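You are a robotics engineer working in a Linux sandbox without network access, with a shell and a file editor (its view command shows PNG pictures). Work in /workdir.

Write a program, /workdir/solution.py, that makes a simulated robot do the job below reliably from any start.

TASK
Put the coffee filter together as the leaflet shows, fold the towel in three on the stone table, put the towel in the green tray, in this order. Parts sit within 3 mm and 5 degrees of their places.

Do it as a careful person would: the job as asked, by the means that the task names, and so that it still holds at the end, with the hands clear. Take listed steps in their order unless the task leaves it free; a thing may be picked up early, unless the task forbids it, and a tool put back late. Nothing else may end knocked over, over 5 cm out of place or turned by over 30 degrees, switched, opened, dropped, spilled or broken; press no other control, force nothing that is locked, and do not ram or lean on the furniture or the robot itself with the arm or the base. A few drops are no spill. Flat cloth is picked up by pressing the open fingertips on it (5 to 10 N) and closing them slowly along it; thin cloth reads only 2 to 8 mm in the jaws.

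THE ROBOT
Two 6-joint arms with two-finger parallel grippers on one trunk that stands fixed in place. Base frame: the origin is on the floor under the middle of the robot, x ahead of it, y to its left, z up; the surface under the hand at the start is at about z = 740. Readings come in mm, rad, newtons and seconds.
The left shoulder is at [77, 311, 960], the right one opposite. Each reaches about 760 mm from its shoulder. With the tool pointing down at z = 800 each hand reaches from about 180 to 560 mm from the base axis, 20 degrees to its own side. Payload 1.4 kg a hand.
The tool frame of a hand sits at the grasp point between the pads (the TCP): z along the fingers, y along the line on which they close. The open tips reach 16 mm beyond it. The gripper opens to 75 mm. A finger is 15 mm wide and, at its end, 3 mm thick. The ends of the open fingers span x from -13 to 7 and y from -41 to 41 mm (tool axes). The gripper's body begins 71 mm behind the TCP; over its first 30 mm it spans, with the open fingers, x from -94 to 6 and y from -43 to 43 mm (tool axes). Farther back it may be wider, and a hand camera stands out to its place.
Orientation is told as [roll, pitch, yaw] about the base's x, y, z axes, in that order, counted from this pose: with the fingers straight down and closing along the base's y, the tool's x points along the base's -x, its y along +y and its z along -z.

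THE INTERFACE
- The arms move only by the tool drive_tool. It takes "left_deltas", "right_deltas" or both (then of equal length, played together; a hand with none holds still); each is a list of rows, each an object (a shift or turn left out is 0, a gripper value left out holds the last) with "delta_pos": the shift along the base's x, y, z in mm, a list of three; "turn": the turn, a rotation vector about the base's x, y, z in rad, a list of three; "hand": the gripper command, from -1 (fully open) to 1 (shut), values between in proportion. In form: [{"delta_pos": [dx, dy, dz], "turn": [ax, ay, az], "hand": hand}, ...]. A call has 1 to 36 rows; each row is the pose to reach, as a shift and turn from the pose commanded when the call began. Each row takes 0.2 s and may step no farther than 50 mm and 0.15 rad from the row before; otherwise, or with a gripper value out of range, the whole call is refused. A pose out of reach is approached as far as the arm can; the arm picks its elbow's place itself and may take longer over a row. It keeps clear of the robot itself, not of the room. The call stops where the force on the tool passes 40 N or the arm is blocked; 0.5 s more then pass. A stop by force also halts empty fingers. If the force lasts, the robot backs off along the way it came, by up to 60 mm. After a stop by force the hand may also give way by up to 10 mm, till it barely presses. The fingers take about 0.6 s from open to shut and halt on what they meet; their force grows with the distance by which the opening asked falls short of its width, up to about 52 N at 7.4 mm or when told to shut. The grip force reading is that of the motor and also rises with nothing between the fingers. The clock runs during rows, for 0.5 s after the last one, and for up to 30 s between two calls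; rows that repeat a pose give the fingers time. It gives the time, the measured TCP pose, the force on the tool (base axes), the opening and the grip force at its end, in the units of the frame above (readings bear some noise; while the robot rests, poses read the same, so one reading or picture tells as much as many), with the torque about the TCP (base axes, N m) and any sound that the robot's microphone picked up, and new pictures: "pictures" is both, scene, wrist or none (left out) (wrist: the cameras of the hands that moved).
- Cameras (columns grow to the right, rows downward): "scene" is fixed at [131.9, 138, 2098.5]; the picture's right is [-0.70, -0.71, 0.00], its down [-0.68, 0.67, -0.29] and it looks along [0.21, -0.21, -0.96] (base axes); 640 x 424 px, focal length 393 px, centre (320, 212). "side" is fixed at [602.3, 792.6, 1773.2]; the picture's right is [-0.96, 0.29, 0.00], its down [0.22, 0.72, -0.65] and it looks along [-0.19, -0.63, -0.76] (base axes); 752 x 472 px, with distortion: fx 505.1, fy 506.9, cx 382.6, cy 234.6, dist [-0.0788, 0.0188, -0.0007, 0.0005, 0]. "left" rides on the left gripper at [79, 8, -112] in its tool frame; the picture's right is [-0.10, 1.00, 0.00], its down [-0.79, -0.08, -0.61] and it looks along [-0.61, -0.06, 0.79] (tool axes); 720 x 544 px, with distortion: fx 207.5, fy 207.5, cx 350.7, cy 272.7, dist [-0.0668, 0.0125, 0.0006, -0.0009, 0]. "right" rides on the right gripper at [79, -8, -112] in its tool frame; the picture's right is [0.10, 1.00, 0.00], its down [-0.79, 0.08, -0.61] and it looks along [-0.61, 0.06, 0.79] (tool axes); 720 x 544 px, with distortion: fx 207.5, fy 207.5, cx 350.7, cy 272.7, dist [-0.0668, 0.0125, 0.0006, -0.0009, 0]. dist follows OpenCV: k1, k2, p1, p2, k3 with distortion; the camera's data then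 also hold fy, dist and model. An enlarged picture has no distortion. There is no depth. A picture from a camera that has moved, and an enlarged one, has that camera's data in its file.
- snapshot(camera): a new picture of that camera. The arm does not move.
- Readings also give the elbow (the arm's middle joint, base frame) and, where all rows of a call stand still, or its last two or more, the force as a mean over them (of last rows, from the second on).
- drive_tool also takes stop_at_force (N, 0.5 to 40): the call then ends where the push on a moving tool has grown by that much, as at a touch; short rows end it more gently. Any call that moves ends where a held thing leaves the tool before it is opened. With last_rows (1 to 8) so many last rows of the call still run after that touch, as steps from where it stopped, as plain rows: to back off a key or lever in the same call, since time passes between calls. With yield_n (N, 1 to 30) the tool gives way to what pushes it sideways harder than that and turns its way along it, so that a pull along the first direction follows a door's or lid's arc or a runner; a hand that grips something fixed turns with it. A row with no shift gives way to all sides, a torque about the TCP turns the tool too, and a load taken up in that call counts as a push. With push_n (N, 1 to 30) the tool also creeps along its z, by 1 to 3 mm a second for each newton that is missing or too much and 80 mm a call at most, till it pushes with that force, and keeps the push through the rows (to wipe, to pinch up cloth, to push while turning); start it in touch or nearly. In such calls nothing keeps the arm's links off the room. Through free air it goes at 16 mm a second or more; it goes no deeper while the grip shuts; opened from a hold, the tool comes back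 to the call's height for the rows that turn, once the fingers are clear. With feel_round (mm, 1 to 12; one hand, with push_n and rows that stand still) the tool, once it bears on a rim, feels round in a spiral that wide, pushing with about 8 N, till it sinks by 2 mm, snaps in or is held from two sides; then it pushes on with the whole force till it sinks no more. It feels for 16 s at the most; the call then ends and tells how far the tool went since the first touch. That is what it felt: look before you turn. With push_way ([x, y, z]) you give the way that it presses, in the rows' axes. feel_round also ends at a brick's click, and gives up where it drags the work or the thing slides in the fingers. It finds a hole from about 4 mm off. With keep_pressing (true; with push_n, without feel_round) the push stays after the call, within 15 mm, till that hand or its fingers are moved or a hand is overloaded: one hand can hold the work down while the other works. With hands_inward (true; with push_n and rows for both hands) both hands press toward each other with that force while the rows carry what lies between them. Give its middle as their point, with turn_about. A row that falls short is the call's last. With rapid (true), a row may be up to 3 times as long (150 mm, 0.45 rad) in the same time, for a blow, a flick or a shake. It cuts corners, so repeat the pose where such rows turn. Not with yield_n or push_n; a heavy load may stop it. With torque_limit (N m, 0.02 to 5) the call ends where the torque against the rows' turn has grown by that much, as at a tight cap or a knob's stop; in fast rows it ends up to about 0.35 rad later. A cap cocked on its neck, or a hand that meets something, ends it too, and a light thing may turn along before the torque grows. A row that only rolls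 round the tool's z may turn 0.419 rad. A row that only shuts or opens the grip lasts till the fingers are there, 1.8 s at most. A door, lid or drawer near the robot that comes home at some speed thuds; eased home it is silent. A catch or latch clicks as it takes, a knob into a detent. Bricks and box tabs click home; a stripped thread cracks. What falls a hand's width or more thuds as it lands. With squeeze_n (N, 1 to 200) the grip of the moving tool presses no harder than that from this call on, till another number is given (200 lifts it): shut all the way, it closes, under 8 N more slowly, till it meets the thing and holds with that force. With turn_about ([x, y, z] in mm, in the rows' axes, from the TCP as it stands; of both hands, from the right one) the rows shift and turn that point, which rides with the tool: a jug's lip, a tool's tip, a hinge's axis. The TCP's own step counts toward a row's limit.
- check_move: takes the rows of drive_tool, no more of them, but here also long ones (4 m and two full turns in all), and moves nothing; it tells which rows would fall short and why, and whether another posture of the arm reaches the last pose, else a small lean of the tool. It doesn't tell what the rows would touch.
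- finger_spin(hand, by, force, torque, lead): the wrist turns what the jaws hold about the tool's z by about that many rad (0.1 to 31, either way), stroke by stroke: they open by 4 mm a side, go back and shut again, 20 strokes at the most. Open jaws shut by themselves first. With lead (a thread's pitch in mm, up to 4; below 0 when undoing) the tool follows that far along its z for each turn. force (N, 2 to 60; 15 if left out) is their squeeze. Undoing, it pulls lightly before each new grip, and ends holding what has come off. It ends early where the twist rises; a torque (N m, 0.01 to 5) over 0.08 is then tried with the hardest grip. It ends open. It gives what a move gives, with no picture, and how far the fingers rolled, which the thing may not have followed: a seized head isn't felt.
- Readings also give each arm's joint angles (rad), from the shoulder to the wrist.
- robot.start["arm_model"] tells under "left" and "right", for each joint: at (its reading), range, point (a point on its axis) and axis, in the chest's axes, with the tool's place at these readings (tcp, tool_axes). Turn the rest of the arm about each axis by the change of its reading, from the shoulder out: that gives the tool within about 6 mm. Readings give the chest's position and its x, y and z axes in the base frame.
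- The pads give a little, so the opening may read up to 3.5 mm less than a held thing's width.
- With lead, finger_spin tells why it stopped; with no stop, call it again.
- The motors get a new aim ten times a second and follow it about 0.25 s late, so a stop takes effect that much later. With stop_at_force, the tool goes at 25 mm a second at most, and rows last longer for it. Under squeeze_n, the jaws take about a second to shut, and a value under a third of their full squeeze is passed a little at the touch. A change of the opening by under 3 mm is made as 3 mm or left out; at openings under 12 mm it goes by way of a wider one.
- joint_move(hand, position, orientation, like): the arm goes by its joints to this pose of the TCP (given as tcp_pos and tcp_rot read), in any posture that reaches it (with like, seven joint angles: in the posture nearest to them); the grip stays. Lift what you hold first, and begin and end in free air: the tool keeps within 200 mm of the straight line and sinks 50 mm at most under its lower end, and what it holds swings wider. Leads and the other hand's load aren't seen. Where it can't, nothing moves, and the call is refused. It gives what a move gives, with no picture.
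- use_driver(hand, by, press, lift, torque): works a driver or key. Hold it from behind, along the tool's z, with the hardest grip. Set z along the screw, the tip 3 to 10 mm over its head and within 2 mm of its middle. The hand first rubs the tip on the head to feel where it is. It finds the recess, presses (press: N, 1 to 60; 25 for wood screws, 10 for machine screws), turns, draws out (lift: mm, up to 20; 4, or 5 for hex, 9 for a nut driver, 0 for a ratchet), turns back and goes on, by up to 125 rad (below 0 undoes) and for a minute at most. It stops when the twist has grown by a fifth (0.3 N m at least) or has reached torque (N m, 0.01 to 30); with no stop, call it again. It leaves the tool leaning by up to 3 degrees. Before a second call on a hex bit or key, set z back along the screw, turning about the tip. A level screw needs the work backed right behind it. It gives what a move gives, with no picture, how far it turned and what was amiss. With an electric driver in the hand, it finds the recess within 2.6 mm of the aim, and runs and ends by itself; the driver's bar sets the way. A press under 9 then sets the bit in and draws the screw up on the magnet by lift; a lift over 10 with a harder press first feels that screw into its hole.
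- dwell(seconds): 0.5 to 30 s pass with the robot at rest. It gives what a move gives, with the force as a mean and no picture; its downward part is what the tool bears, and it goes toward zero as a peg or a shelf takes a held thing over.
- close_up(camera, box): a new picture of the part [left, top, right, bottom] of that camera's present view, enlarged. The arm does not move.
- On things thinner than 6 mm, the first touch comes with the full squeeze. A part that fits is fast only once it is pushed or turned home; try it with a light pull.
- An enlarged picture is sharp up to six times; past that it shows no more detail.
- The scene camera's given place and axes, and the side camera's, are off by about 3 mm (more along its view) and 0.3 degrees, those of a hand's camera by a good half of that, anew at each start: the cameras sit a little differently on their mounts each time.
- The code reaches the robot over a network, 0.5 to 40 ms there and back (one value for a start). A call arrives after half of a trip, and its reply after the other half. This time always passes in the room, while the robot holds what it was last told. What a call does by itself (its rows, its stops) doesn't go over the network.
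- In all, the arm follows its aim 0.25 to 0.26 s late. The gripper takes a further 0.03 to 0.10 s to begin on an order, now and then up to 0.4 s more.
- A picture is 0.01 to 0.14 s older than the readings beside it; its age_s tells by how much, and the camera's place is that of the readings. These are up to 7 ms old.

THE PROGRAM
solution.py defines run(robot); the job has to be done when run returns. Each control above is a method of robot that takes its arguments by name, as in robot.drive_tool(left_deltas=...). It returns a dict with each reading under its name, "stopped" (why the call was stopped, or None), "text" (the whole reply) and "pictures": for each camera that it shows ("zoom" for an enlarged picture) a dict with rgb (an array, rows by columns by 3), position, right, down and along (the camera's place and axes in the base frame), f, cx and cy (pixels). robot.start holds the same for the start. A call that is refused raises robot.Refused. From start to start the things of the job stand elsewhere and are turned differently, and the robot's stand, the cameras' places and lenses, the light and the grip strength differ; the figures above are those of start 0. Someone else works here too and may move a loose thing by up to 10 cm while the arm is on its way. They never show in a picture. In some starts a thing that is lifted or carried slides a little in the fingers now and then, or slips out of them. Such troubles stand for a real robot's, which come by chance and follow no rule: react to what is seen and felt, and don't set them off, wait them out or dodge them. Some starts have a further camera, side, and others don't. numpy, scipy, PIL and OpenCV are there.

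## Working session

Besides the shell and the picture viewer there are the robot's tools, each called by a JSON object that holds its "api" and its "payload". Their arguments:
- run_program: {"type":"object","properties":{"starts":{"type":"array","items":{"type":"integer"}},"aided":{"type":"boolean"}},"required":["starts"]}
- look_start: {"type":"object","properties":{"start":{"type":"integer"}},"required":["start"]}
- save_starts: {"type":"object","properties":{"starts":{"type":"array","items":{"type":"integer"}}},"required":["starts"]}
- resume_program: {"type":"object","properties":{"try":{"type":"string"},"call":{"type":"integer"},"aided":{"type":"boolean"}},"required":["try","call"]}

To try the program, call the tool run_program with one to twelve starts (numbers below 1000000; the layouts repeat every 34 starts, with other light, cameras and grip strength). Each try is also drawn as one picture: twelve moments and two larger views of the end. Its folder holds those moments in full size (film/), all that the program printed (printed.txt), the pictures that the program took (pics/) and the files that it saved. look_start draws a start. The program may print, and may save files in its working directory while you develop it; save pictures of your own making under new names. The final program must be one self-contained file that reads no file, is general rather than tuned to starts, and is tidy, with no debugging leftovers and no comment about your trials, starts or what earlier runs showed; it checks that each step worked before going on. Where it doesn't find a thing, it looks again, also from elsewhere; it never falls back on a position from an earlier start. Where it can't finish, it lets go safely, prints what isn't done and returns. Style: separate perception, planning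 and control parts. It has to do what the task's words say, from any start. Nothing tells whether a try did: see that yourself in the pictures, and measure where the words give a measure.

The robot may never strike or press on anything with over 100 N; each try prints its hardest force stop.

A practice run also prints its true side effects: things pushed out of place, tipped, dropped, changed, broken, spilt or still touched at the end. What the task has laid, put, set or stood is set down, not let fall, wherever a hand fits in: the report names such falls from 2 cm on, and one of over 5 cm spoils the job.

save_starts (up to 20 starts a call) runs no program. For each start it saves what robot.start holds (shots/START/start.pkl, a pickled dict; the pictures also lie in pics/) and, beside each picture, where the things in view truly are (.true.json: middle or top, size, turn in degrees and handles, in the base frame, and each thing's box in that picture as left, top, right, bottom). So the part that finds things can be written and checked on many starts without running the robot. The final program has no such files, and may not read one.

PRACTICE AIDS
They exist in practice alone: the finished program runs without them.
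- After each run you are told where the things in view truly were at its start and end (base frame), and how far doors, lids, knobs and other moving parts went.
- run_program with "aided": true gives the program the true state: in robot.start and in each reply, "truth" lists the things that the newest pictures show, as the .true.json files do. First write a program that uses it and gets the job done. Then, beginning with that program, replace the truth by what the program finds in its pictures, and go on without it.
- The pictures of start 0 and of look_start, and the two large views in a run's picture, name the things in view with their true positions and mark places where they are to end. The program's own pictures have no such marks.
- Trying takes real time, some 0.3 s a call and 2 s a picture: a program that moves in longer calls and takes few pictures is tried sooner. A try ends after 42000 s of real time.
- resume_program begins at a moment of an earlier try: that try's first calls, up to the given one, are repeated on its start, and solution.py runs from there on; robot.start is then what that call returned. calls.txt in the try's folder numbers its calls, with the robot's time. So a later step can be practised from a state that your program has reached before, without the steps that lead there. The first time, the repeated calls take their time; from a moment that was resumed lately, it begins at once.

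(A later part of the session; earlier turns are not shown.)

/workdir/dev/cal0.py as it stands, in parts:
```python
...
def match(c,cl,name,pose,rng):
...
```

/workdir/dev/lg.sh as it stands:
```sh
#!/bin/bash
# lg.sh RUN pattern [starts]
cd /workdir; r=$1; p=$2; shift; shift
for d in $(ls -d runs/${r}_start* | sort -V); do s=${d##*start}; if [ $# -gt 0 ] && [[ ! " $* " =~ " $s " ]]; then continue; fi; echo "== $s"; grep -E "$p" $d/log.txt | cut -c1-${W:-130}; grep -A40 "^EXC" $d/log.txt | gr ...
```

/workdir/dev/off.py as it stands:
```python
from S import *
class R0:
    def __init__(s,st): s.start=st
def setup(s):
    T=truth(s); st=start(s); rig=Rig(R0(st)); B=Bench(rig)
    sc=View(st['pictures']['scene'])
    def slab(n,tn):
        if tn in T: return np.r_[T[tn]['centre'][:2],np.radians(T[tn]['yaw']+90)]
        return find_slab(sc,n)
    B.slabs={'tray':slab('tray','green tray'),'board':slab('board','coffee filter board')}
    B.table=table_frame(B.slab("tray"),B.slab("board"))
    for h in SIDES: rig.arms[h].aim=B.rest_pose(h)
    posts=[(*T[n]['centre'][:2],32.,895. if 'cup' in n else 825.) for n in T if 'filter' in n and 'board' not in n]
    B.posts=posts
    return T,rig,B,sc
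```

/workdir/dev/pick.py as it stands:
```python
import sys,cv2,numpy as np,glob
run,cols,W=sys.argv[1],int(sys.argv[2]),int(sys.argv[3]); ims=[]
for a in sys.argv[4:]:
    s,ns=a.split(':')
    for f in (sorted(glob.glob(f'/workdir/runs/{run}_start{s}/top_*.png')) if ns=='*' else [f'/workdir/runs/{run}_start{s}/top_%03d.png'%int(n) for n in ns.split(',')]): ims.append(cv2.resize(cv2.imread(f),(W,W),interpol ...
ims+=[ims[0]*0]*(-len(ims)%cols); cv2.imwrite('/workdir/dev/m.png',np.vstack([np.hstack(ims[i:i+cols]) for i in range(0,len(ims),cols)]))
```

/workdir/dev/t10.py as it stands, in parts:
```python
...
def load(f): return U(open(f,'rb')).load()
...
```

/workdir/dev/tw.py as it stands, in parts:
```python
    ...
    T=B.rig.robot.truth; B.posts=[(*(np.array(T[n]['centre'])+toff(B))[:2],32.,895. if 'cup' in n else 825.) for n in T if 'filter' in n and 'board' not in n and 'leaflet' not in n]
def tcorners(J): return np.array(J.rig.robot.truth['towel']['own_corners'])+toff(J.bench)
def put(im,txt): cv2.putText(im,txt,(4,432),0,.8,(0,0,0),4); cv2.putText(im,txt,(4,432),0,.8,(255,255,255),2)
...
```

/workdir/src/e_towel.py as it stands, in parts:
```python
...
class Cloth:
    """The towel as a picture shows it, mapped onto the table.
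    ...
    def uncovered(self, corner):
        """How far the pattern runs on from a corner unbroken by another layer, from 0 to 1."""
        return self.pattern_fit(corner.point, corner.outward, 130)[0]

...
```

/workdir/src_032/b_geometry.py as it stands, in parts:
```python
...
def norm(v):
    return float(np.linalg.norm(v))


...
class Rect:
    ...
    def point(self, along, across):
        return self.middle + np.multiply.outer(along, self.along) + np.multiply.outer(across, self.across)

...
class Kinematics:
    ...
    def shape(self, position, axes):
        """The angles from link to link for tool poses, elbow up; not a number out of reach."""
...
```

```bash
cd /workdir; W=170 dev/lg.sh 039 'LOOK|TROUBLE|WIPE|PINCH' 43 | sed -n 1,60p | cut -c1-170 | tail -32; ls runs/038_start42/ck* runs/038_start52/ck*
```

```text
PINCH #477 left flat V- b55 w36 op 1.8 tilt 0.22 err [ 3.7 -1.  -0. ]
PINCH #477 right flat V- b55 w36 op 1.8 tilt 0.13 err [ 2.7  0.1 -3.8]
LOOK #483 fold [[-278, 148, 1], [-276, -128, 10], [56, -105, 115], [46, 120, 102]] [341, 277, 350, 225] 0.85 862.0 hems [] 
LOOK #489 both [[-14, 153, 1], [-8, -127, 1], [-281, -113, 109], [-298, 112, 106]] [305, 281, 293, 227] 0.76 861.0 hems [(281, 2, 0, 0)] 
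WIPE #496 turn_back [1.8, 1.8] span 217 hem before 225 after 237 z [3 2]
LOOK #500 surv [[-14, 153, 1], [-8, -126, 1], [-144, -120, 3], [-183, 113, 2]] [173, 280, 136, 237] 0.67 763.0 hems [(282, 2, 0, 0)] 
PINCH #503 right flat V- b55 w36 op 3.1 tilt 0.24 err [ 7.5  1.3 -2.3]
PINCH #503 left flat V- b55 w36 op 2.4 tilt 0.19 err [ 7.  -3.7 -1.7]
LOOK #509 fold [[60, 111, 116], [54, -108, 113], [-274, -137, 4], [-257, 132, 14]] [335, 220, 348, 271] 0.87 863.0 hems [] 
LOOK #515 both [[-275, 110, 110], [-288, -113, 111], [-18, -146, 1], [-30, 123, 1]] [268, 224, 293, 270] 0.73 864.0 hems [(282, 2, 0, 1)] 
WIPE #522 turn_back [2.4, 2.1] span 222 hem before 222 after 275 z [4 3]
LOOK #526 surv [[-143, 133, 4], [-151, -141, 3], [-12, -144, 1], [-29, 123, 1]] [115, 275, 139, 268] 0.64 757.0 hems [(282, 2, 1, 83), (283, 2, 0, 1)] 
PINCH #529 right flat V- b55 w36 op 1.8 tilt 0.19 err [ 4.6 -0.8 -3.4]
PINCH #529 left flat V- b55 w36 op 2.1 tilt 0.19 err [ 7.4 -3.4 -1.9]
LOOK #535 fold [[-282, 120, 3], [-244, -151, 11], [73, -106, 117], [47, 113, 113]] [347, 274, 338, 221] 0.86 864.0 hems [] 
LOOK #541 both [[-13, 116, 1], [-46, -160, 1], [-263, -118, 102], [-286, 109, 111]] [294, 279, 243, 229] 0.73 866.0 hems [(283, 2, 0, 1)] 
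WIPE #548 turn_back [2.1, 1.8] span 220 hem before 211 after 248 z [5 1]
LOOK #552 surv [[-13, 116, 1], [-46, -160, 1], [-142, -113, 5], [-154, 134, 1]] [142, 279, 107, 248] 0.65 770.0 hems [(283, 2, 0, 0)] 
PINCH #555 left flat V- b55 w36 op 2.1 tilt 0.24 err [ 8.5 -3.2 -0.8]
PINCH #555 right flat V- b55 w36 op 3.1 tilt 0.13 err [ 2.3  2.3 -4.5]
LOOK #561 fold [[66, 112, 112], [52, -106, 113], [-283, -116, 3], [-258, 156, 11]] [343, 219, 354, 274] 0.85 865.0 hems [(276, 2, 52, -2)] 
LOOK #567 both [[-268, 105, 106], [-284, -114, 109], [-29, -119, 1], [-106, 116, 1]] [193, 220, 276, 247] 0.69 864.0 hems [(275, 2, 64, 1)] 
WIPE #574 turn_back [2.1, 2.1] span 215 hem before 218 after 270 z [2 1]
LOOK #578 surv [[-168, 138, 2], [-150, -130, 1], [-28, -119, 1], [-106, 116, 1]] [66, 270, 122, 248] 0.6 763.0 hems [(284, 2, 73, 0)] 
PINCH #582 right flat V- b55 w36 op 1.8 tilt 0.14 err [ 4.4 -0.2 -3.3]
PINCH #582 left end V- b55 w48 op 3.1 tilt 0.14 err [ 3.2 -4.8 -0.9]
LOOK #592 both [[-42, 166, 15], [-48, -110, 1], [-260, -99, 101], [-315, 98, 90]] [291, 277, 234, 205] 0.7 864.0 hems [(282, 2, 0, 0)] 
WIPE #599 turn_back [3.1, 1.8] span 194 hem before 199 after 198 z [12  5]
LOOK #603 surv [[-41, 186, 14], [-48, -90, 1], [-100, -40, 12], [-218, 119, 5]] [189, 277, 73, 198] 0.61 764.0 hems [(285, 2, 0, 0)] 
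PINCH #606 right flat V- b55 w36 op 2.4 tilt 0.13 err [ 2.1  1.1 -2.3]
PINCH #606 left flat V- b55 w36 op 2.1 tilt 0.13 err [ 4.1  3.5 -1.8]
LOOK #612 fold [[58, 114, 134], [59, -107, 121], [-274, -139, 1], [-268, 130, 11]] [350, 222, 356, 270] 0.87 874.0 hems [] 
runs/038_start42/ck_cal.pkl
runs/038_start42/ck_f_358.pkl
runs/038_start42/ck_f_371.pkl
runs/038_start42/ck_filter.pkl
runs/038_start52/ck_cal.pkl
runs/038_start52/ck_f_337.pkl
runs/038_start52/ck_f_350.pkl
runs/038_start52/ck_filter.pkl
```

```bash
cd /workdir; python3 dev/pick.py 039 4 330 43:483,509,535,612; cp dev/m.png /tmp/a.png; for s in 53 59 41 55 37 39 51; do echo "== $s"; grep -E 'LOOK|TROUBLE' runs/039_start$s/log.txt | awk '{ if ($1=="TROUBLE") printf "!%s ", $2; else { n=index($0,"hems"); printf "%s:%s%s ", $2,$3, (substr($0,n+5,2)=="[]"?"":"+") } }'; echo; done
```

```text
== 53
#265:surv #280:one_ #293:one_ #308:both #312:chan #331:both #335:chan #355:both #367:one_ #380:both #392:one_ #406:both #418:one_ #432:both #436:chan #455:one_ #472:both #477:chan+ #493:both+ #504:surv+ #513:fold #519:both+ #530:surv+ #539:fold #545:both+ #556:surv+ #565:fold #571:both+ #582:surv+ #592:fold #598:both #610:one_ #625:both #630:chan #647:both #651:chan #661:one_ #675:both+ #686:surv+ #700:both #705:chan #715:one_ #729:both #734:chan+ #748:both+ #759:surv+ #774:both+ #785:surv+ #795:fold #801:both+ #812:surv+ #821:fold #827:both+ #838:surv+ #847:fold #853:both #865:one_ #880:both #885:chan+ #901:both #906:chan 
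== 59
#288:surv #300:one_ #317:both+ #322:chan #332:one_ #347:both+ #351:chan+ #370:both #374:chan #394:one_ #406:both #410:chan #430:one_ #445:both #449:chan #468:both #482:one_+ #495:one_ #511:both+ #516:chan+ #532:both+ #543:surv+ #552:fold #558:both+ #569:surv+ #578:fold #584:both+ #595:surv+ #608:both+ #619:surv+ #629:surv+ #638:fold #644:both+ #655:surv+ #668:both+ #679:surv+ #688:fold #694:both #699:chan #721:both #726:chan+ #742:both+ #753:surv+ #762:fold #768:both+ #779:surv+ #788:fold #794:both+ #805:surv+ #814:fold #820:both+ #831:surv+ #840:fold #846:both+ #857:surv+ #867:fold #873:both+ #884:surv+ #893:fold #899:both+ 
== 41
#371:surv #386:one_ #398:one_ #411:both #415:chan #438:both #442:chan #462:both #474:one_ #488:both #492:chan #502:one_ #518:both #522:chan #539:both #553:one_ #565:one_ #578:both+ !#580 #587:surv #598:one_ #614:both+ #618:chan+ #628:one_ #643:both #648:chan+ #669:both+ #680:surv+ #694:both #699:chan #709:one_ #724:both #729:chan #749:one_ #763:both+ #768:chan #777:one_ #792:both #797:chan #815:both+ #826:surv+ #842:both #854:one_ #869:both+ #874:chan #889:both #894:chan #915:one_ #923:surv #935:one_ #951:both+ #956:chan+ #970:both #975:chan #996:both+ #1000:chan+ 
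== 55
#220:surv+ #234:both #239:chan #262:both+ #273:surv #286:one_ !#291 #299:surv #310:one_ #328:both #340:one_ !#344 #352:surv #363:one_ #376:both #380:chan #397:both #401:chan #421:both+ #426:chan #441:both #445:chan #455:one_ #476:one_ #490:both #495:chan #511:both #516:chan #525:one_ #536:both #541:chan+ #556:both #567:one_+ #581:both+ #586:chan+ #595:one_ #610:both #615:chan+ #631:both #642:one_ #656:both #660:chan #678:both #690:one_ #698:surv #710:one_ #724:both+ #729:chan+ #745:both+ #756:surv+ #766:surv+ #780:both #785:chan #808:both #813:chan #822:one_ #837:both+ #841:chan 
== 37
#521:surv #532:one_ #547:both #551:chan+ #570:both #574:chan+ #598:both #610:one_ #618:surv #630:one_ #638:surv #649:one_ #666:both #671:chan #687:both+ !#687 #695:surv+ #704:fold+ #710:both+ !#710 #718:surv+ #728:surv+ #738:surv+ #748:surv+ #758:surv+ #769:surv+ #783:both #788:chan #810:both #815:chan+ #831:both+ !#831 #838:surv+ #848:surv+ #861:both+ !#863 #869:surv+ #880:one_ #893:both #898:chan+ #914:both #925:one_ #938:both #942:chan #960:both #964:chan #986:both #991:chan #1001:one_ #1014:both #1019:chan+ #1036:both #1041:chan #1051:one_ #1065:both #1070:chan+ #1086:both #1091:chan #1113:both #1118:chan #1138:both+ #1143:chan #1166:one_ #1181:both #1186:chan 
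== 39
#287:surv #300:one_ #316:one_ #330:both #334:chan #354:one_ #366:both #370:chan #389:one_ #402:both #407:chan+ #431:one_ #441:one_ #456:both #461:chan+ #477:both+ #488:surv+ #501:both #512:one_ #526:both #538:one_ #553:both #564:one_ #577:both #589:one_ #604:both #609:chan #624:both #635:one_ #650:both+ #661:surv+ #671:surv+ #684:both+ #695:surv+ #704:surv+ #714:fold+ #726:survF+ #728:surv+ #742:one_ #757:one_ #768:one_ #782:both #786:chan+ #804:both #808:chan #817:one_ #832:both+ #837:chan+ #847:one_ #862:both #867:chan 
== 51
#352:surv #363:one_ #379:both #384:chan #394:one_ #407:both #421:one_ #432:one_ #448:both #459:one_ #477:both+ #488:one_ #505:both #516:one_ #533:both+ #544:one_+ #562:both+ #573:one_ #588:both #593:chan #609:both+ #620:surv+ #630:fold #636:both+ #647:surv+ #659:one_ #674:both #679:chan+ #696:both+ #707:surv+ #719:one_ #734:both+ #739:chan #749:one_ #763:both #768:chan #787:both #791:chan+ #813:both #824:one_ #838:both #842:chan #862:both+ #867:chan #882:both #886:chan #908:both #913:chan+ #923:one_ #938:both #942:chan #959:both #963:chan #985:both #990:chan #1003:both #1008:chan #1030:both 
```

View /workdir/dev/m.png

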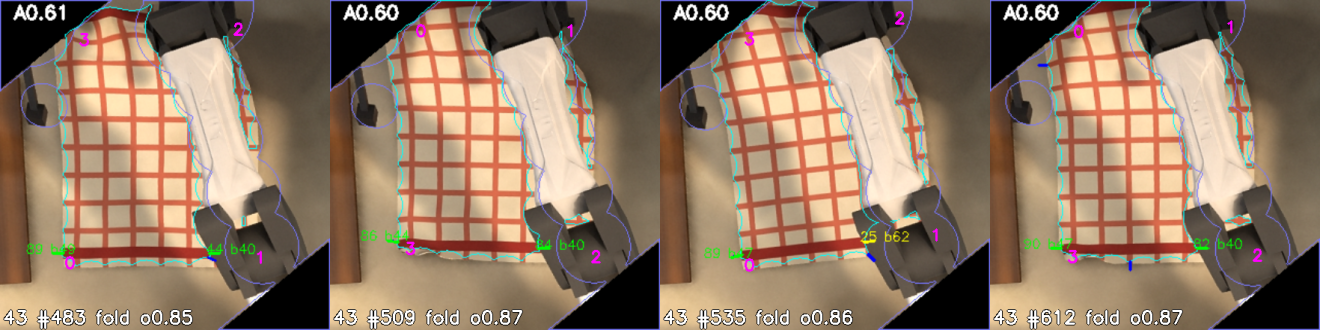

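```bash
cd /workdir; grep -E 'LOOK|PINCH|SPREAD|HANG|TROUBLE|left the' runs/039_start41/log.txt | awk -F'#' '{split($2,a," "); if (a[1]+0>370) print}' | sed -E 's/LOOK (#[0-9]+ [a-z_]+) .*\]\] (\[[0-9, ]+\] [0-9.]+).*/L \1 \2/; s/V- //; s/tilt.*//; s/^(#[0-9]+) t=.*(left the).*/\1 SLIP/' | cut -c1-130 | head -105
```

```text
L #371 surv [124, 104, 22, 180] 0.16
PINCH #375 left tip b26 w62 op 4.5 
HANG #379 est 318 true 317 {'left': (3, 54, 3.8)}
L #386 one_ [239, 54, 183, 129] 0.26
PINCH #389 right tip b52 w48 op 5.8 
HANG #393 est 424 true 353 {'right': (0, 31, 3.2)}
L #398 one_ [255, 35, 188, 65] 0.32
PINCH #402 left tip b43 w48 op 3.8 
SPREAD #408 344 349 {'left': (3, 38, 4.5), 'right': (0, 25, 3.5)} [(338, 2.2), (354, 4.5)] hang 130 of 298
L #411 both [322, 34, 327, 130] 0.46
L #415 chan [321, 34, 330, 148] 0.56
PINCH #418 left flat b51 w36 op 0.0 
PINCH #423 left flat b51 w36 op 2.6 
SPREAD #435 195 347 {'left': (2, 22, 3.5), 'right': (0, 33, 3.2)} [(335, 1.0), (352, 3.9)] hang 239 of 404
L #438 both [237, 36, 324, 178] 0.39
L #442 chan [242, 34, 342, 201] 0.4
PINCH #446 left end b72 w48 op 2.6 
SPREAD #459 195 359 {'left': (3, 44, 3.2), 'right': (0, 33, 3.5)} [(351, 3.1), (364, 7.2)] hang 128 of 406
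L #462 both [321, 33, 302, 13] 0.25
HANG #469 est 405 true 414 {'left': (3, 45, 2.6)}
L #474 one_ [216, 30, 127, 130] 0.28
PINCH #477 right tip b52 w48 op 3.5 
SPREAD #485 325 381 {'left': (3, 42, 2.9), 'right': (1, 27, 3.5)} [(368, 1.8), (386, 3.4)] hang 196 of 312
L #488 both [256, 147, 190, 152] 0.33
L #492 chan [242, 110, 205, 131] 0.34
HANG #497 est 397 true 414 {'left': (3, 47, 2.6), 'right': (0, 370, 0.3)}
L #502 one_ [232, 84, 158, 131] 0.3
PINCH #506 right tip b49 w48 op 2.6 
SPREAD #515 317 397 {'left': (3, 43, 2.9), 'right': (1, 40, 2.9)} [(380, 2.9), (402, 4.2)] hang 186 of 318
L #518 both [288, 162, 272, 178] 0.44
L #522 chan [256, 128, 272, 145] 0.48
PINCH #526 right end b63 w48 op 3.8 
SPREAD #536 195 300 {'left': (3, 45, 2.9), 'right': (0, 27, 3.5)} [(286, 2.7), (305, 3.9)] hang 127 of 405
L #539 both [276, 74, 213, 177] 0.19
HANG #546 est 303 true 282 {'right': (0, 18, 3.5)}
L #553 one_ [316, 80, 119, 149] 0.3
PINCH #556 left tip b47 w48 op 2.6 
HANG #560 est 459 true 407 {'left': (3, 20, 2.6)}
L #565 one_ [211, 101, 183, 160] 0.23
PINCH #570 right tip b41 w48 op 3.8 
SPREAD #575 370 330 {'left': (3, 21, 2.6), 'right': (1, 43, 4.2)} [(335, 12.5)] hang 236 of 281
L #578 both [277, 258, 185, 226] 0.43
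TROUBLE #580 there is no clear way for the hands run>from_both_hands>turn_back>smooth_out>carry
L #587 surv [201, 207, 149, 204] 0.43
PINCH #589 left flat b46 w36 op 2.2 
HANG #593 est 454 true 443 {'left': (3, 12, 1.9)}
L #598 one_ [198, 183, 193, 209] 0.29
#602 SLIP
PINCH #603 right tip b42 w48 op 3.2 
SPREAD #611 370 426 {'left': (3, 13, 2.2), 'right': (1, 11, 3.2)} [(412, 2.2), (431, 2.8)] hang 204 of 279
L #614 both [313, 160, 334, 258] 0.6
L #618 chan [291, 168, 366, 242] 0.6
HANG #623 est 451 true 447 {'left': (3, 12, 1.9)}
L #628 one_ [186, 197, 118, 220] 0.32
PINCH #632 right flat b47 w36 op 1.9 
SPREAD #640 370 434 {'left': (3, 14, 1.9), 'right': (1, 22, 1.9)} [(418, 0.4), (439, 1.3)] hang 227 of 281
L #643 both [295, 198, 364, 246] 0.59
L #648 chan [296, 205, 374, 248] 0.61
PINCH #652 right flat b46 w36 op 0.0 
PINCH #657 right flat b46 w36 op 2.2 
SPREAD #666 195 271 {'left': (3, 14, 2.2), 'right': (2, 25, 2.2)} [(262, -0.8), (276, 3.6)] hang 348 of 405
L #669 both [235, 248, 190, 266] 0.61
L #680 surv [73, 247, 69, 274] 0.55
PINCH #683 left flat b55 w36 op 2.6 
PINCH #683 right end b55 w48 op 1.9 
SPREAD #690 210 232 {'left': (0, 10, 2.6), 'right': (1, 26, 1.9)} [(229, 2.4), (237, 4.7)] hang 334 of 406
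L #694 both [207, 234, 203, 244] 0.61
L #699 chan [212, 215, 163, 242] 0.63
HANG #704 est 444 true 442 {'left': (0, 11, 2.6)}
L #709 one_ [225, 208, 217, 115] 0.26
PINCH #713 right flat b42 w36 op 2.6 
SPREAD #721 364 423 {'left': (0, 10, 2.9), 'right': (2, 16, 1.9)} [(407, 2.0), (428, 3.0)] hang 166 of 283
L #724 both [242, 136, 294, 216] 0.3
L #729 chan [170, 83, 288, 210] 0.33
PINCH #732 left end b59 w48 op 0.0 
PINCH #737 left end b59 w48 op 0.0 
HANG #744 est 493 true 422 {'right': (2, 9, 1.9)}
L #749 one_ [265, 187, 258, 211] 0.23
PINCH #753 left tip b35 w62 op 3.8 
SPREAD #760 370 424 {'left': (0, 30, 3.8), 'right': (2, 16, 2.2)} [(410, 2.2), (429, 5.5)] hang 152 of 281
L #763 both [291, 241, 340, 218] 0.37
L #768 chan [260, 239, 305, 175] 0.46
HANG #773 est 370 true 357 {'left': (0, 32, 3.8)}
L #777 one_ [257, 149, 189, 79] 0.22
PINCH #781 right tip b52 w48 op 12.2 
SPREAD #789 290 342 {'left': (0, 30, 3.8), 'right': (3, 41, 12.2)} [(330, 2.7), (347, 4.6)] hang 120 of 405
L #792 both [299, 206, 218, 108] 0.28
L #797 chan [280, 199, 218, 113] 0.29
PINCH #800 right end b58 w48 op 0.0 
PINCH #805 right end b58 w48 op 2.6 
SPREAD #811 195 206 {'left': (0, 32, 3.8), 'right': (1, 22, 2.6)} [(196, 0.9), (211, 3.5)] hang 326 of 404
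L #815 both [201, 219, 212, 229] 0.47
L #826 surv [45, 248, 49, 231] 0.41
PINCH #830 right flat b55 w36 op 1.9 
PINCH #830 left end b55 w48 op 4.8 
SPREAD #838 195 235 {'left': (3, 8, 4.5), 'right': (2, 14, 1.9)} [(231, 3.1), (240, 7.4)] hang -4 of 405
L #842 both [55, 229, 24, 224] 0.25
HANG #849 est 427 true 452 {'right': (2, 22, 1.9)}
L #854 one_ [180, 152, 200, 186] 0.24
PINCH #858 left tip b32 w62 op 3.5 
SPREAD #866 347 405 {'left': (0, 30, 3.5), 'right': (2, 12, 1.9)} [(390, 2.1), (410, 4.1)] hang 163 of 296
L #869 both [266, 241, 308, 179] 0.36
L #874 chan [226, 233, 242, 106] 0.36
PINCH #878 right end b49 w48 op 2.6 
SPREAD #885 195 215 {'left': (0, 33, 3.8), 'right': (1, 19, 2.6)} [(212, 2.9), (220, 5.3)] hang 315 of 405
```

```bash
cd /workdir; python3 dev/pick.py 039 6 260 41:411,438,462,488,518,539,578,614,643,669,694,724,763,792,815,842,869,889
```

```text
(no output)
```

View /workdir/dev/m.png

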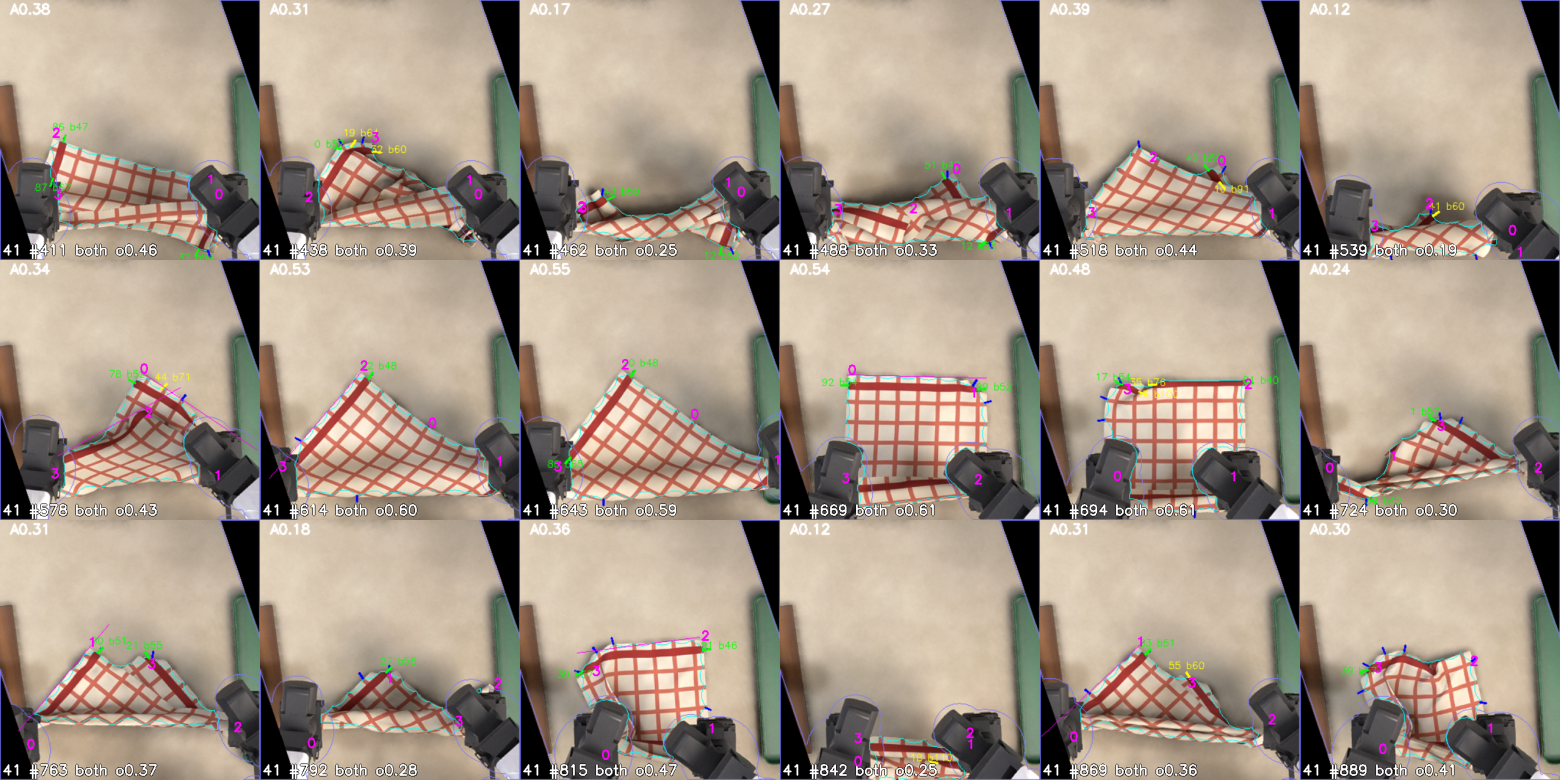

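```bash
cd /workdir/dev; cat > t40.py <<'E'
import sys,re,glob,collections,ast
runs=sys.argv[1].split(','); T=collections.Counter(); ex=collections.defaultdict(list)
def kind(h,span):
    if len(h)<2: return 'lost'
    (a,da,_),(b,db,_)=h['left'],h['right']
    k='same' if a==b else 'S' if {a,b} in ({0,1},{2,3}) else 'D' if abs(a-b)==2 else 'L'
    good=span>{'S':225,'D':385,'L':325,'same':999}[k]
    return k+('+' if good else '-')
for run in runs:
  for d in sorted(glob.glob(f'../runs/{run}_start*')):
    s=d.split('start')[1]; ev=[]
    for l in open(d+'/log.txt'):
        m=re.match(r'(\w+) #(\d+) (.*)',l)
        if not m: continue
        w,n,r=m.groups()
        if w=='SPREAD': ev.append(('hold',kind(ast.literal_eval(r[r.index('{'):r.index('}')+1]),int(r.split()[1])),n))
        elif w=='LOOK': ev.append(('look',r.split()[0],n))
        elif w=='PINCH': ev.append(('pinch',r.split()[1]+('' if .25<float(r.split('op ')[1].split()[0])<28 else '0'),n))
        elif w in('WIPE','HANG','TROUBLE'): ev.append((w,r.split()[0],n))
    for i,e in enumerate(ev):
        if e[0]!='hold': continue
        seq=[]
        for f in ev[i+1:]:
            if f[0]=='hold': seq.append('>'+f[1]); break
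            if f[0]=='HANG': seq.append('>hang'); break
            if f[0] in('WIPE','TROUBLE'): seq.append('>'+f[0]); break
            if f[0]=='look' and f[1]=='chan': seq.append('chan')
            if f[0]=='pinch': seq.append(f[1])
        seq=[x for j,x in enumerate(seq) if not(x.endswith('0') and j+1<len(seq) and not seq[j+1].startswith('>'))]
        T[e[1],' '.join(seq)]+=1; ex[e[1],' '.join(seq)].append(f'{run[1:]}/{s}:{e[2]}')
for k in sorted(T,key=lambda k:(k[0],-T[k])):
    if T[k]>1: print(k[0],T[k],k[1],' '.join(ex[k][:4]))
E
python3 t40.py 038,039
```

```text
D+ 29 chan flat >S+ 38/40:286 38/40:370 38/40:447 38/42:305
D+ 15 chan >hang 38/38:344 38/38:373 38/49:244 38/70:554
D+ 12 >hang 38/38:402 38/40:257 38/70:400 39/50:614
D+ 10 chan flat >L+ 38/73:357 38/73:404 39/37:1110 39/39:779
D+ 8 chan end >S+ 39/37:663 39/37:807 39/37:890 39/43:667
D+ 7 chan flat >L- 38/70:614 38/70:661 39/37:935 39/50:770
D+ 4 chan end >S- 39/41:866 39/44:874 39/51:982 39/53:726
D+ 3 chan flat >S- 38/35:318 39/41:948 39/74:609
D+ 3 chan flat 38/70:709 39/41:993 39/55:834
D+ 3 >WIPE 39/39:647 39/53:672 39/55:259
D+ 2 chan end >L- 39/41:515 39/50:642
D+ 2 >TROUBLE 39/72:696 39/74:574
D- 15 >hang 38/49:307 38/70:329 38/70:427 38/70:451
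D- 7 chan >hang 38/35:287 38/47:286 38/70:479 39/41:485
D- 4 chan end >L+ 38/47:312 39/37:567 39/41:435 39/59:442
D- 3 chan flat >L+ 38/47:359 38/70:354 39/59:344
D- 3 chan end >L- 38/47:427 39/44:713 39/55:373
D- 3 chan flat >S+ 38/49:343 39/72:327 39/74:298
D- 3 chan end >S+ 39/37:1011 39/53:469 39/55:533
D- 3 chan flat0 >hang 39/39:327 39/39:363 39/39:399
L+ 5 >hang 38/47:334 39/37:595 39/41:459 39/59:465
L+ 5 chan flat >D+ 38/70:376 38/73:378 38/73:425 39/50:563
L+ 4 chan >hang 38/70:523 39/39:801 39/50:712 39/50:834
L+ 2 chan flat >D- 39/37:544 39/41:408
L+ 2 chan flat0 >hang 39/59:367 39/59:403
L- 6 >hang 39/39:574 39/41:536 39/43:322 39/44:734
L- 5 chan flat >D+ 38/70:683 39/37:957 39/50:789 39/51:956
L- 2 chan >hang 38/47:449 39/53:644
L- 2 chan end >D+ 38/70:635 39/51:835
S+ 33 >WIPE 38/40:307 38/40:391 38/40:467 38/42:326
S+ 5 >hang 39/37:910 39/41:838 39/43:370 39/43:414
S+ 4 chan >hang 39/37:1032 39/41:690 39/55:438 39/55:508
S+ 2 >TROUBLE 39/37:683 39/37:828
S+ 2 chan end >D+ 39/37:1082 39/51:879
S- 15 >WIPE 38/35:342 38/38:445 38/45:410 39/39:680
S- 4 chan end >D+ 39/41:966 39/43:639 39/51:999 39/55:776
S- 3 >hang 38/40:344 39/39:497 39/39:620
S- 2 chan flat >D+ 39/37:779 39/55:230
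lost 2 >hang 38/42:284 39/37:1156
```

```bash
cd /workdir/dev; cat >> t40.py <<'E'
if len(sys.argv)>2:
    import cv2,numpy as np
    ims=[]
    for k in ex:
        if re.fullmatch(sys.argv[2],k[0]+' '+k[1]):
            for e in ex[k]:
                r,rest=e.split('/'); s,n=rest.split(':'); fs=[f for f in sorted(glob.glob(f'../runs/0{r}_start{s}/top_*.png'),key=lambda f:int(f.split('top_')[1][:-4])) if int(f.split('top_')[1][:-4])>int(n)]
                ims.append([cv2.resize(cv2.imread(f),(int(sys.argv[3]),)*2,interpolation=cv2.INTER_AREA) for f in fs[:int(sys.argv[4])]])
    ims=sum(ims,[])[:int(sys.argv[5])]; ims+=[ims[0]*0]*(-len(ims)%6); cv2.imwrite('m.png',np.vstack([np.hstack(ims[i:i+6]) for i in range(0,len(ims),6)]))
E
python3 t40.py 038,039 'D\+ chan >hang' 260 2 30 >/dev/null
```

```text
(no output)
```

View /workdir/dev/m.png

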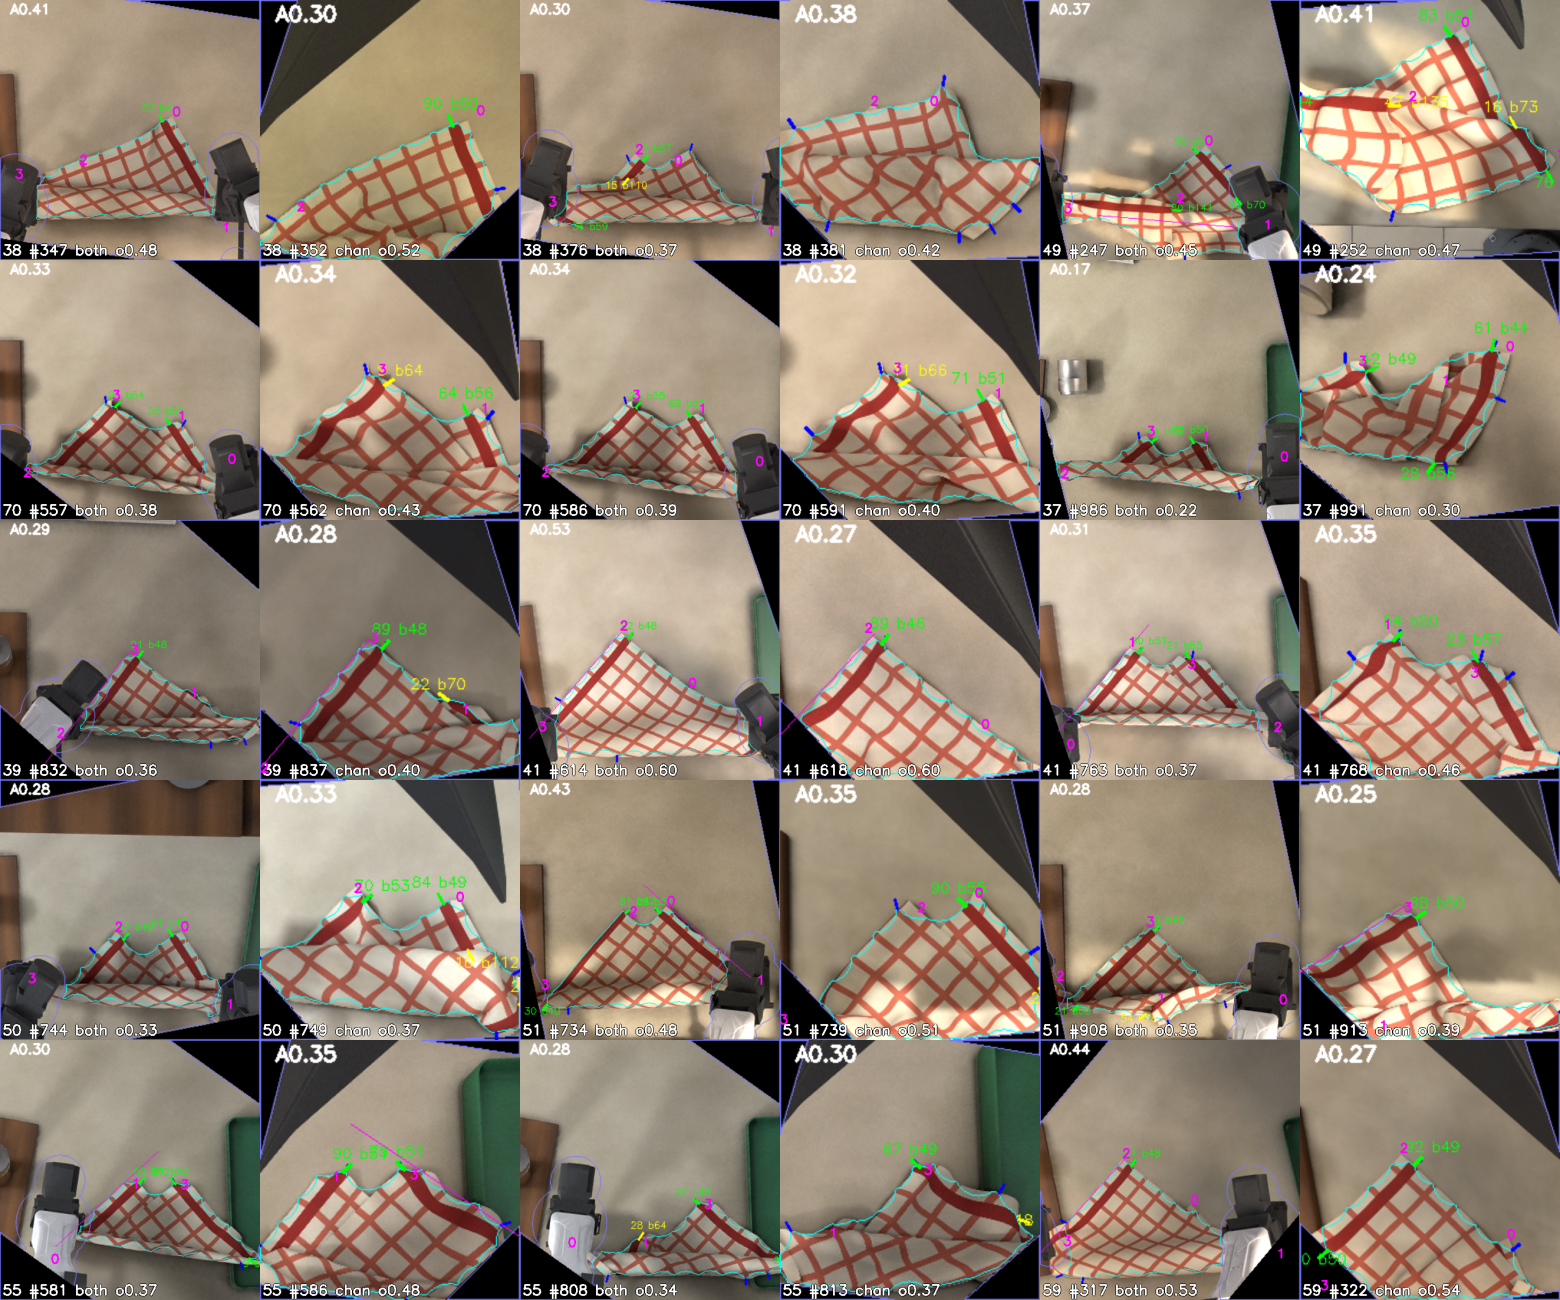

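```bash
cd /workdir; show(){ awk -v a=$2 -v b=$3 '{ if (match($0,/#[0-9]+/)) { n=substr($0,RSTART+1,RLENGTH-1)+0; if (n>=a && n<=b) print } }' runs/$1/log.txt | cut -c1-${4:-230} | sed -E 's/F\[[^]]*\]//g'; }; show 038_start38 345 355; echo; show 039_start41 612 620; echo; show 039_start51 732 741;  echo; show 039_start59 315 324
```

```text
#345 t=369/848 l[22] [310.8, 218.4, 793.6]  op 2.8 r[22] [293.5, -180.0, 794.3]  op 2.8 
LOOK #347 both [[-57, -83, 1], [-283, -197, 52], [-165, 96, 1], [-201, 222, 53]] [341, 257, 320, 140] 0.48 806.0 hems [] 
#349 t=371/858 l[2] [317.0, 228.3, 793.8]  op 44.8 
#350 t=373/865 l[6] [319.3, 227.9, 953.5]  op 44.8 
LOOK #352 chan [[-45, -178, 1], [-283, -208, 52], [-184, 49, 1], [-272, 120, 1]] [376, 245, 280, 113] 0.52 804.0 hems [] 
#353 t=376/879 l[6] [174.0, 330.5, 1029.8]  op 44.8 
#354 t=381/897 r[20] [432.8, 54.8, 1210.6]  op 2.6 
#355 t=384/907 l[1] [170.2, 327.9, 1030.6]  op 0.0 

#612 t=799/1853 l[26] [298.9, 315.8, 796.8]  op 2.2 r[26] [303.4, -114.8, 797.2]  op 3.2 
LOOK #614 both [[-167, -76, 1], [-248, -207, 46], [-50, 58, 1], [-245, 226, 29]] [313, 160, 334, 258] 0.6 802.0 hems [(280, 1, 0, 1)] 
#615 t=801/1859 r[2] [304.9, -119.6, 796.3]  op 45.1 
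#616 t=802/1863 r[5] [306.9, -120.3, 950.8]  op 45.1 
LOOK #618 chan [[-173, -48, 1], [-285, -174, 1], [-43, 100, 1], [-245, 232, 27]] [291, 168, 366, 242] 0.6 790.0 hems [(280, 1, 0, 2)] 
#619 t=806/1872 r[8] [167.0, -328.3, 1033.6]  op 45.1 
#620 t=810/1885 l[19] [429.4, -44.8, 1228.3]  op 1.9 

#732 t=993/2412 l[21] [268.8, 107.2, 794.6]  op 2.3 r[21] [269.6, -324.1, 794.0]  op 1.9 
LOOK #734 both [[-82, -34, 11], [-240, -214, 63], [-103, 39, 1], [-249, 217, 35]] [303, 245, 295, 232] 0.48 803.0 hems [(280, 1, 56, 0)] 
#736 t=996/2419 r[2] [271.0, -324.6, 793.9]  op 44.8 
#737 t=997/2424 r[5] [276.5, -325.3, 944.2]  op 44.8 
LOOK #739 chan [[-81, -37, 9], [-297, -210, 19], [-101, 37, 1], [-248, 218, 35]] [306, 277, 317, 235] 0.51 794.0 hems [] 
#740 t=1000/2432 r[4] [187.2, -322.4, 1027.7]  op 44.8 
#741 t=1004/2444 l[20] [397.3, -156.1, 1213.7]  op 2.3 

#315 t=334/564 l[20] [285.4, 158.1, 799.8]  op 2.6 r[20] [287.1, -268.9, 798.2]  op 2.6 
LOOK #317 both [[-161, -40, 1], [-272, -210, 42], [-64, 92, 1], [-237, 216, 24]] [268, 206, 369, 212] 0.53 802.0 hems [(280, 1, 0, 2)] 
#319 t=336/573 r[2] [292.8, -273.7, 796.6]  op 45.2 
#320 t=338/579 r[5] [298.4, -273.9, 945.6]  op 45.2 
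LOOK #322 chan [[-173, -23, 1], [-290, -77, 1], [-57, 115, 1], [-235, 223, 24]] [255, 128, 302, 209] 0.54 802.0 hems [] 
#323 t=341/591 r[5] [176.3, -327.1, 1024.1]  op 45.2 
#324 t=345/606 l[20] [406.5, -103.9, 1222.2]  op 2.6 
```

```bash
cd /workdir/dev; cat S.py | head -30; cat > t41.py <<'E'
# why is the partner corner not taken after a diagonal lay?
from off import *
import re,glob,ast,collections,sys,pickle,types
def loadp(f):
    class U(pickle.Unpickler):
        def find_class(s,m,n):
            return globals()[n] if n in globals() and not m.startswith('numpy') else super().find_class(m,n)
    return U(open(f,'rb')).load()
cases=[]
for run in ('038','039'):
  for d in sorted(glob.glob(f'../runs/{run}_start*')):
    s=int(d.split('start')[1]); want=None
    for l in open(d+'/log.txt'):
        if l.startswith('SPREAD'):
            h=ast.literal_eval(l[l.index('{'):l.index('}')+1]); sp=int(l.split()[3])
            want=(h,sp) if len(h)==2 and abs(h['left'][0]-h['right'][0])==2 and sp>385 else None
        elif l.startswith('#') and ' l[' in l and ' r[' in l: pos=[ast.literal_eval(x) for x in re.findall(r'\] (\[[^\]]*\]) F',l)]
        elif l.startswith('LOOK') and want:
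            n=int(l.split()[1][1:])
            if l.split()[2]=='both': cases.append((run,s,n,want,pos))
            want=None
out=[]
for run,s,n,(h,sp),pos in cases:
    v,t,slabs,to,origin,count,col,lane,tag=loadp(f'../runs/{run}_start{s}/look_{n:03d}.pkl')
    C=np.array(t['own_corners'])+to
    c=Cloth(v,lane.point(-90,0),260.,col,lambda xy:np.zeros(xy.shape[:-1],bool),lambda xy:np.zeros(xy.shape[:-1],bool))
    E=[(e,c.uncovered(e)) for e in c.corners if min(norm(e.point-np.array(p[:2])) for p in pos)>100]
    out.append((run,s,n,h,sp,pos,slabs,lane,C,E))
pickle.dump(out,open('/tmp/dcases.pkl','wb')); print(len(out))
E
time python3 t41.py
```

```text
# loads the current src modules into one namespace:  from S import *
import glob as _g, json, os, pickle, sys, time, glob
for _f in sorted(_g.glob('/workdir/src/*.py')): exec(compile(open(_f).read(),_f,'exec'),globals())
np.set_printoptions(precision=2,suppress=True,linewidth=170)
def truth(s):
    th={}
    for f in glob.glob(f'/workdir/shots/{s%34}/pics/*.true.json'):
        for t in json.load(open(f))['things']: th[t['name']]=t
    return th
def start(s): return pickle.load(open(f'/workdir/shots/{s}/start.pkl','rb'))
def loadv(f):
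    f=f[:-4] if f.endswith('.png') else f
    j=f+'.json' if os.path.exists(f+'.json') else os.path.join(os.path.dirname(f),'000_'+f.split('_')[-1]+'.json')
    c=json.load(open(j)); c['rgb']=cv2.imread(f+'.png')[:,:,::-1].copy(); return View(c)
def save_montage(ims,cols,W=None,f='/workdir/dev/m.png'):
    if W: ims=[cv2.resize(i,(W,int(i.shape[0]*W/i.shape[1])),interpolation=cv2.INTER_AREA) for i in ims]
    ims=[np.dstack([i]*3) if i.ndim==2 else i for i in ims]
    H=max(i.shape[0] for i in ims); W=max(i.shape[1] for i in ims)
    ims=[np.pad(i,((0,H-i.shape[0]),(0,W-i.shape[1]),(0,0))) for i in ims]; ims+=[ims[0]*0]*(-len(ims)%cols)
    cv2.imwrite(f,np.vstack([np.hstack(ims[i:i+cols]) for i in range(0,len(ims),cols)])[:,:,::-1])
sys.modules['<run_path>']=sys.modules[__name__]
def scatter(x,y,c,title='',W=480):
    im=np.full((W,W,3),255,np.uint8); x,y=np.asarray(x,float),np.asarray(y,float)
    if not len(x): return im
    lo=np.array([x.min(),y.min()]); hi=np.array([x.max(),y.max()])+1e-6; P=lambda a,b:(int(35+(a-lo[0])/(hi[0]-lo[0])*(W-45)),int(W-25-(b-lo[1])/(hi[1]-lo[1])*(W-50)))
    for k in (0,1):
        st=10**np.floor(np.log10(hi[k]-lo[k])); st=st/5 if (hi[k]-lo[k])/st<2 else st/2 if (hi[k]-lo[k])/st<5 else st
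        for t in np.arange(np.ceil(lo[k]/st)*st,hi[k],st):
            a,b=(P(t,lo[1]),P(t,hi[1])) if k==0 else (P(lo[0],t),P(hi[0],t)); cv2.line(im,a,b,(220,220,220)); cv2.putText(im,'%g'%round(t,4),(a[0]-12,W-8) if k==0 else (0,a[1]+4),0,.4,(0,0,0))
    for a,b,k in zip(x,y,np.broadcast_to(c,x.shape)): cv2.circle(im,P(a,b),2,[(0,0,255),(255,0,0),(0,160,0),(0,0,0)][int(k)],-1)
106
real	0m14.735s
user	0m25.252s
sys	0m1.046s
```

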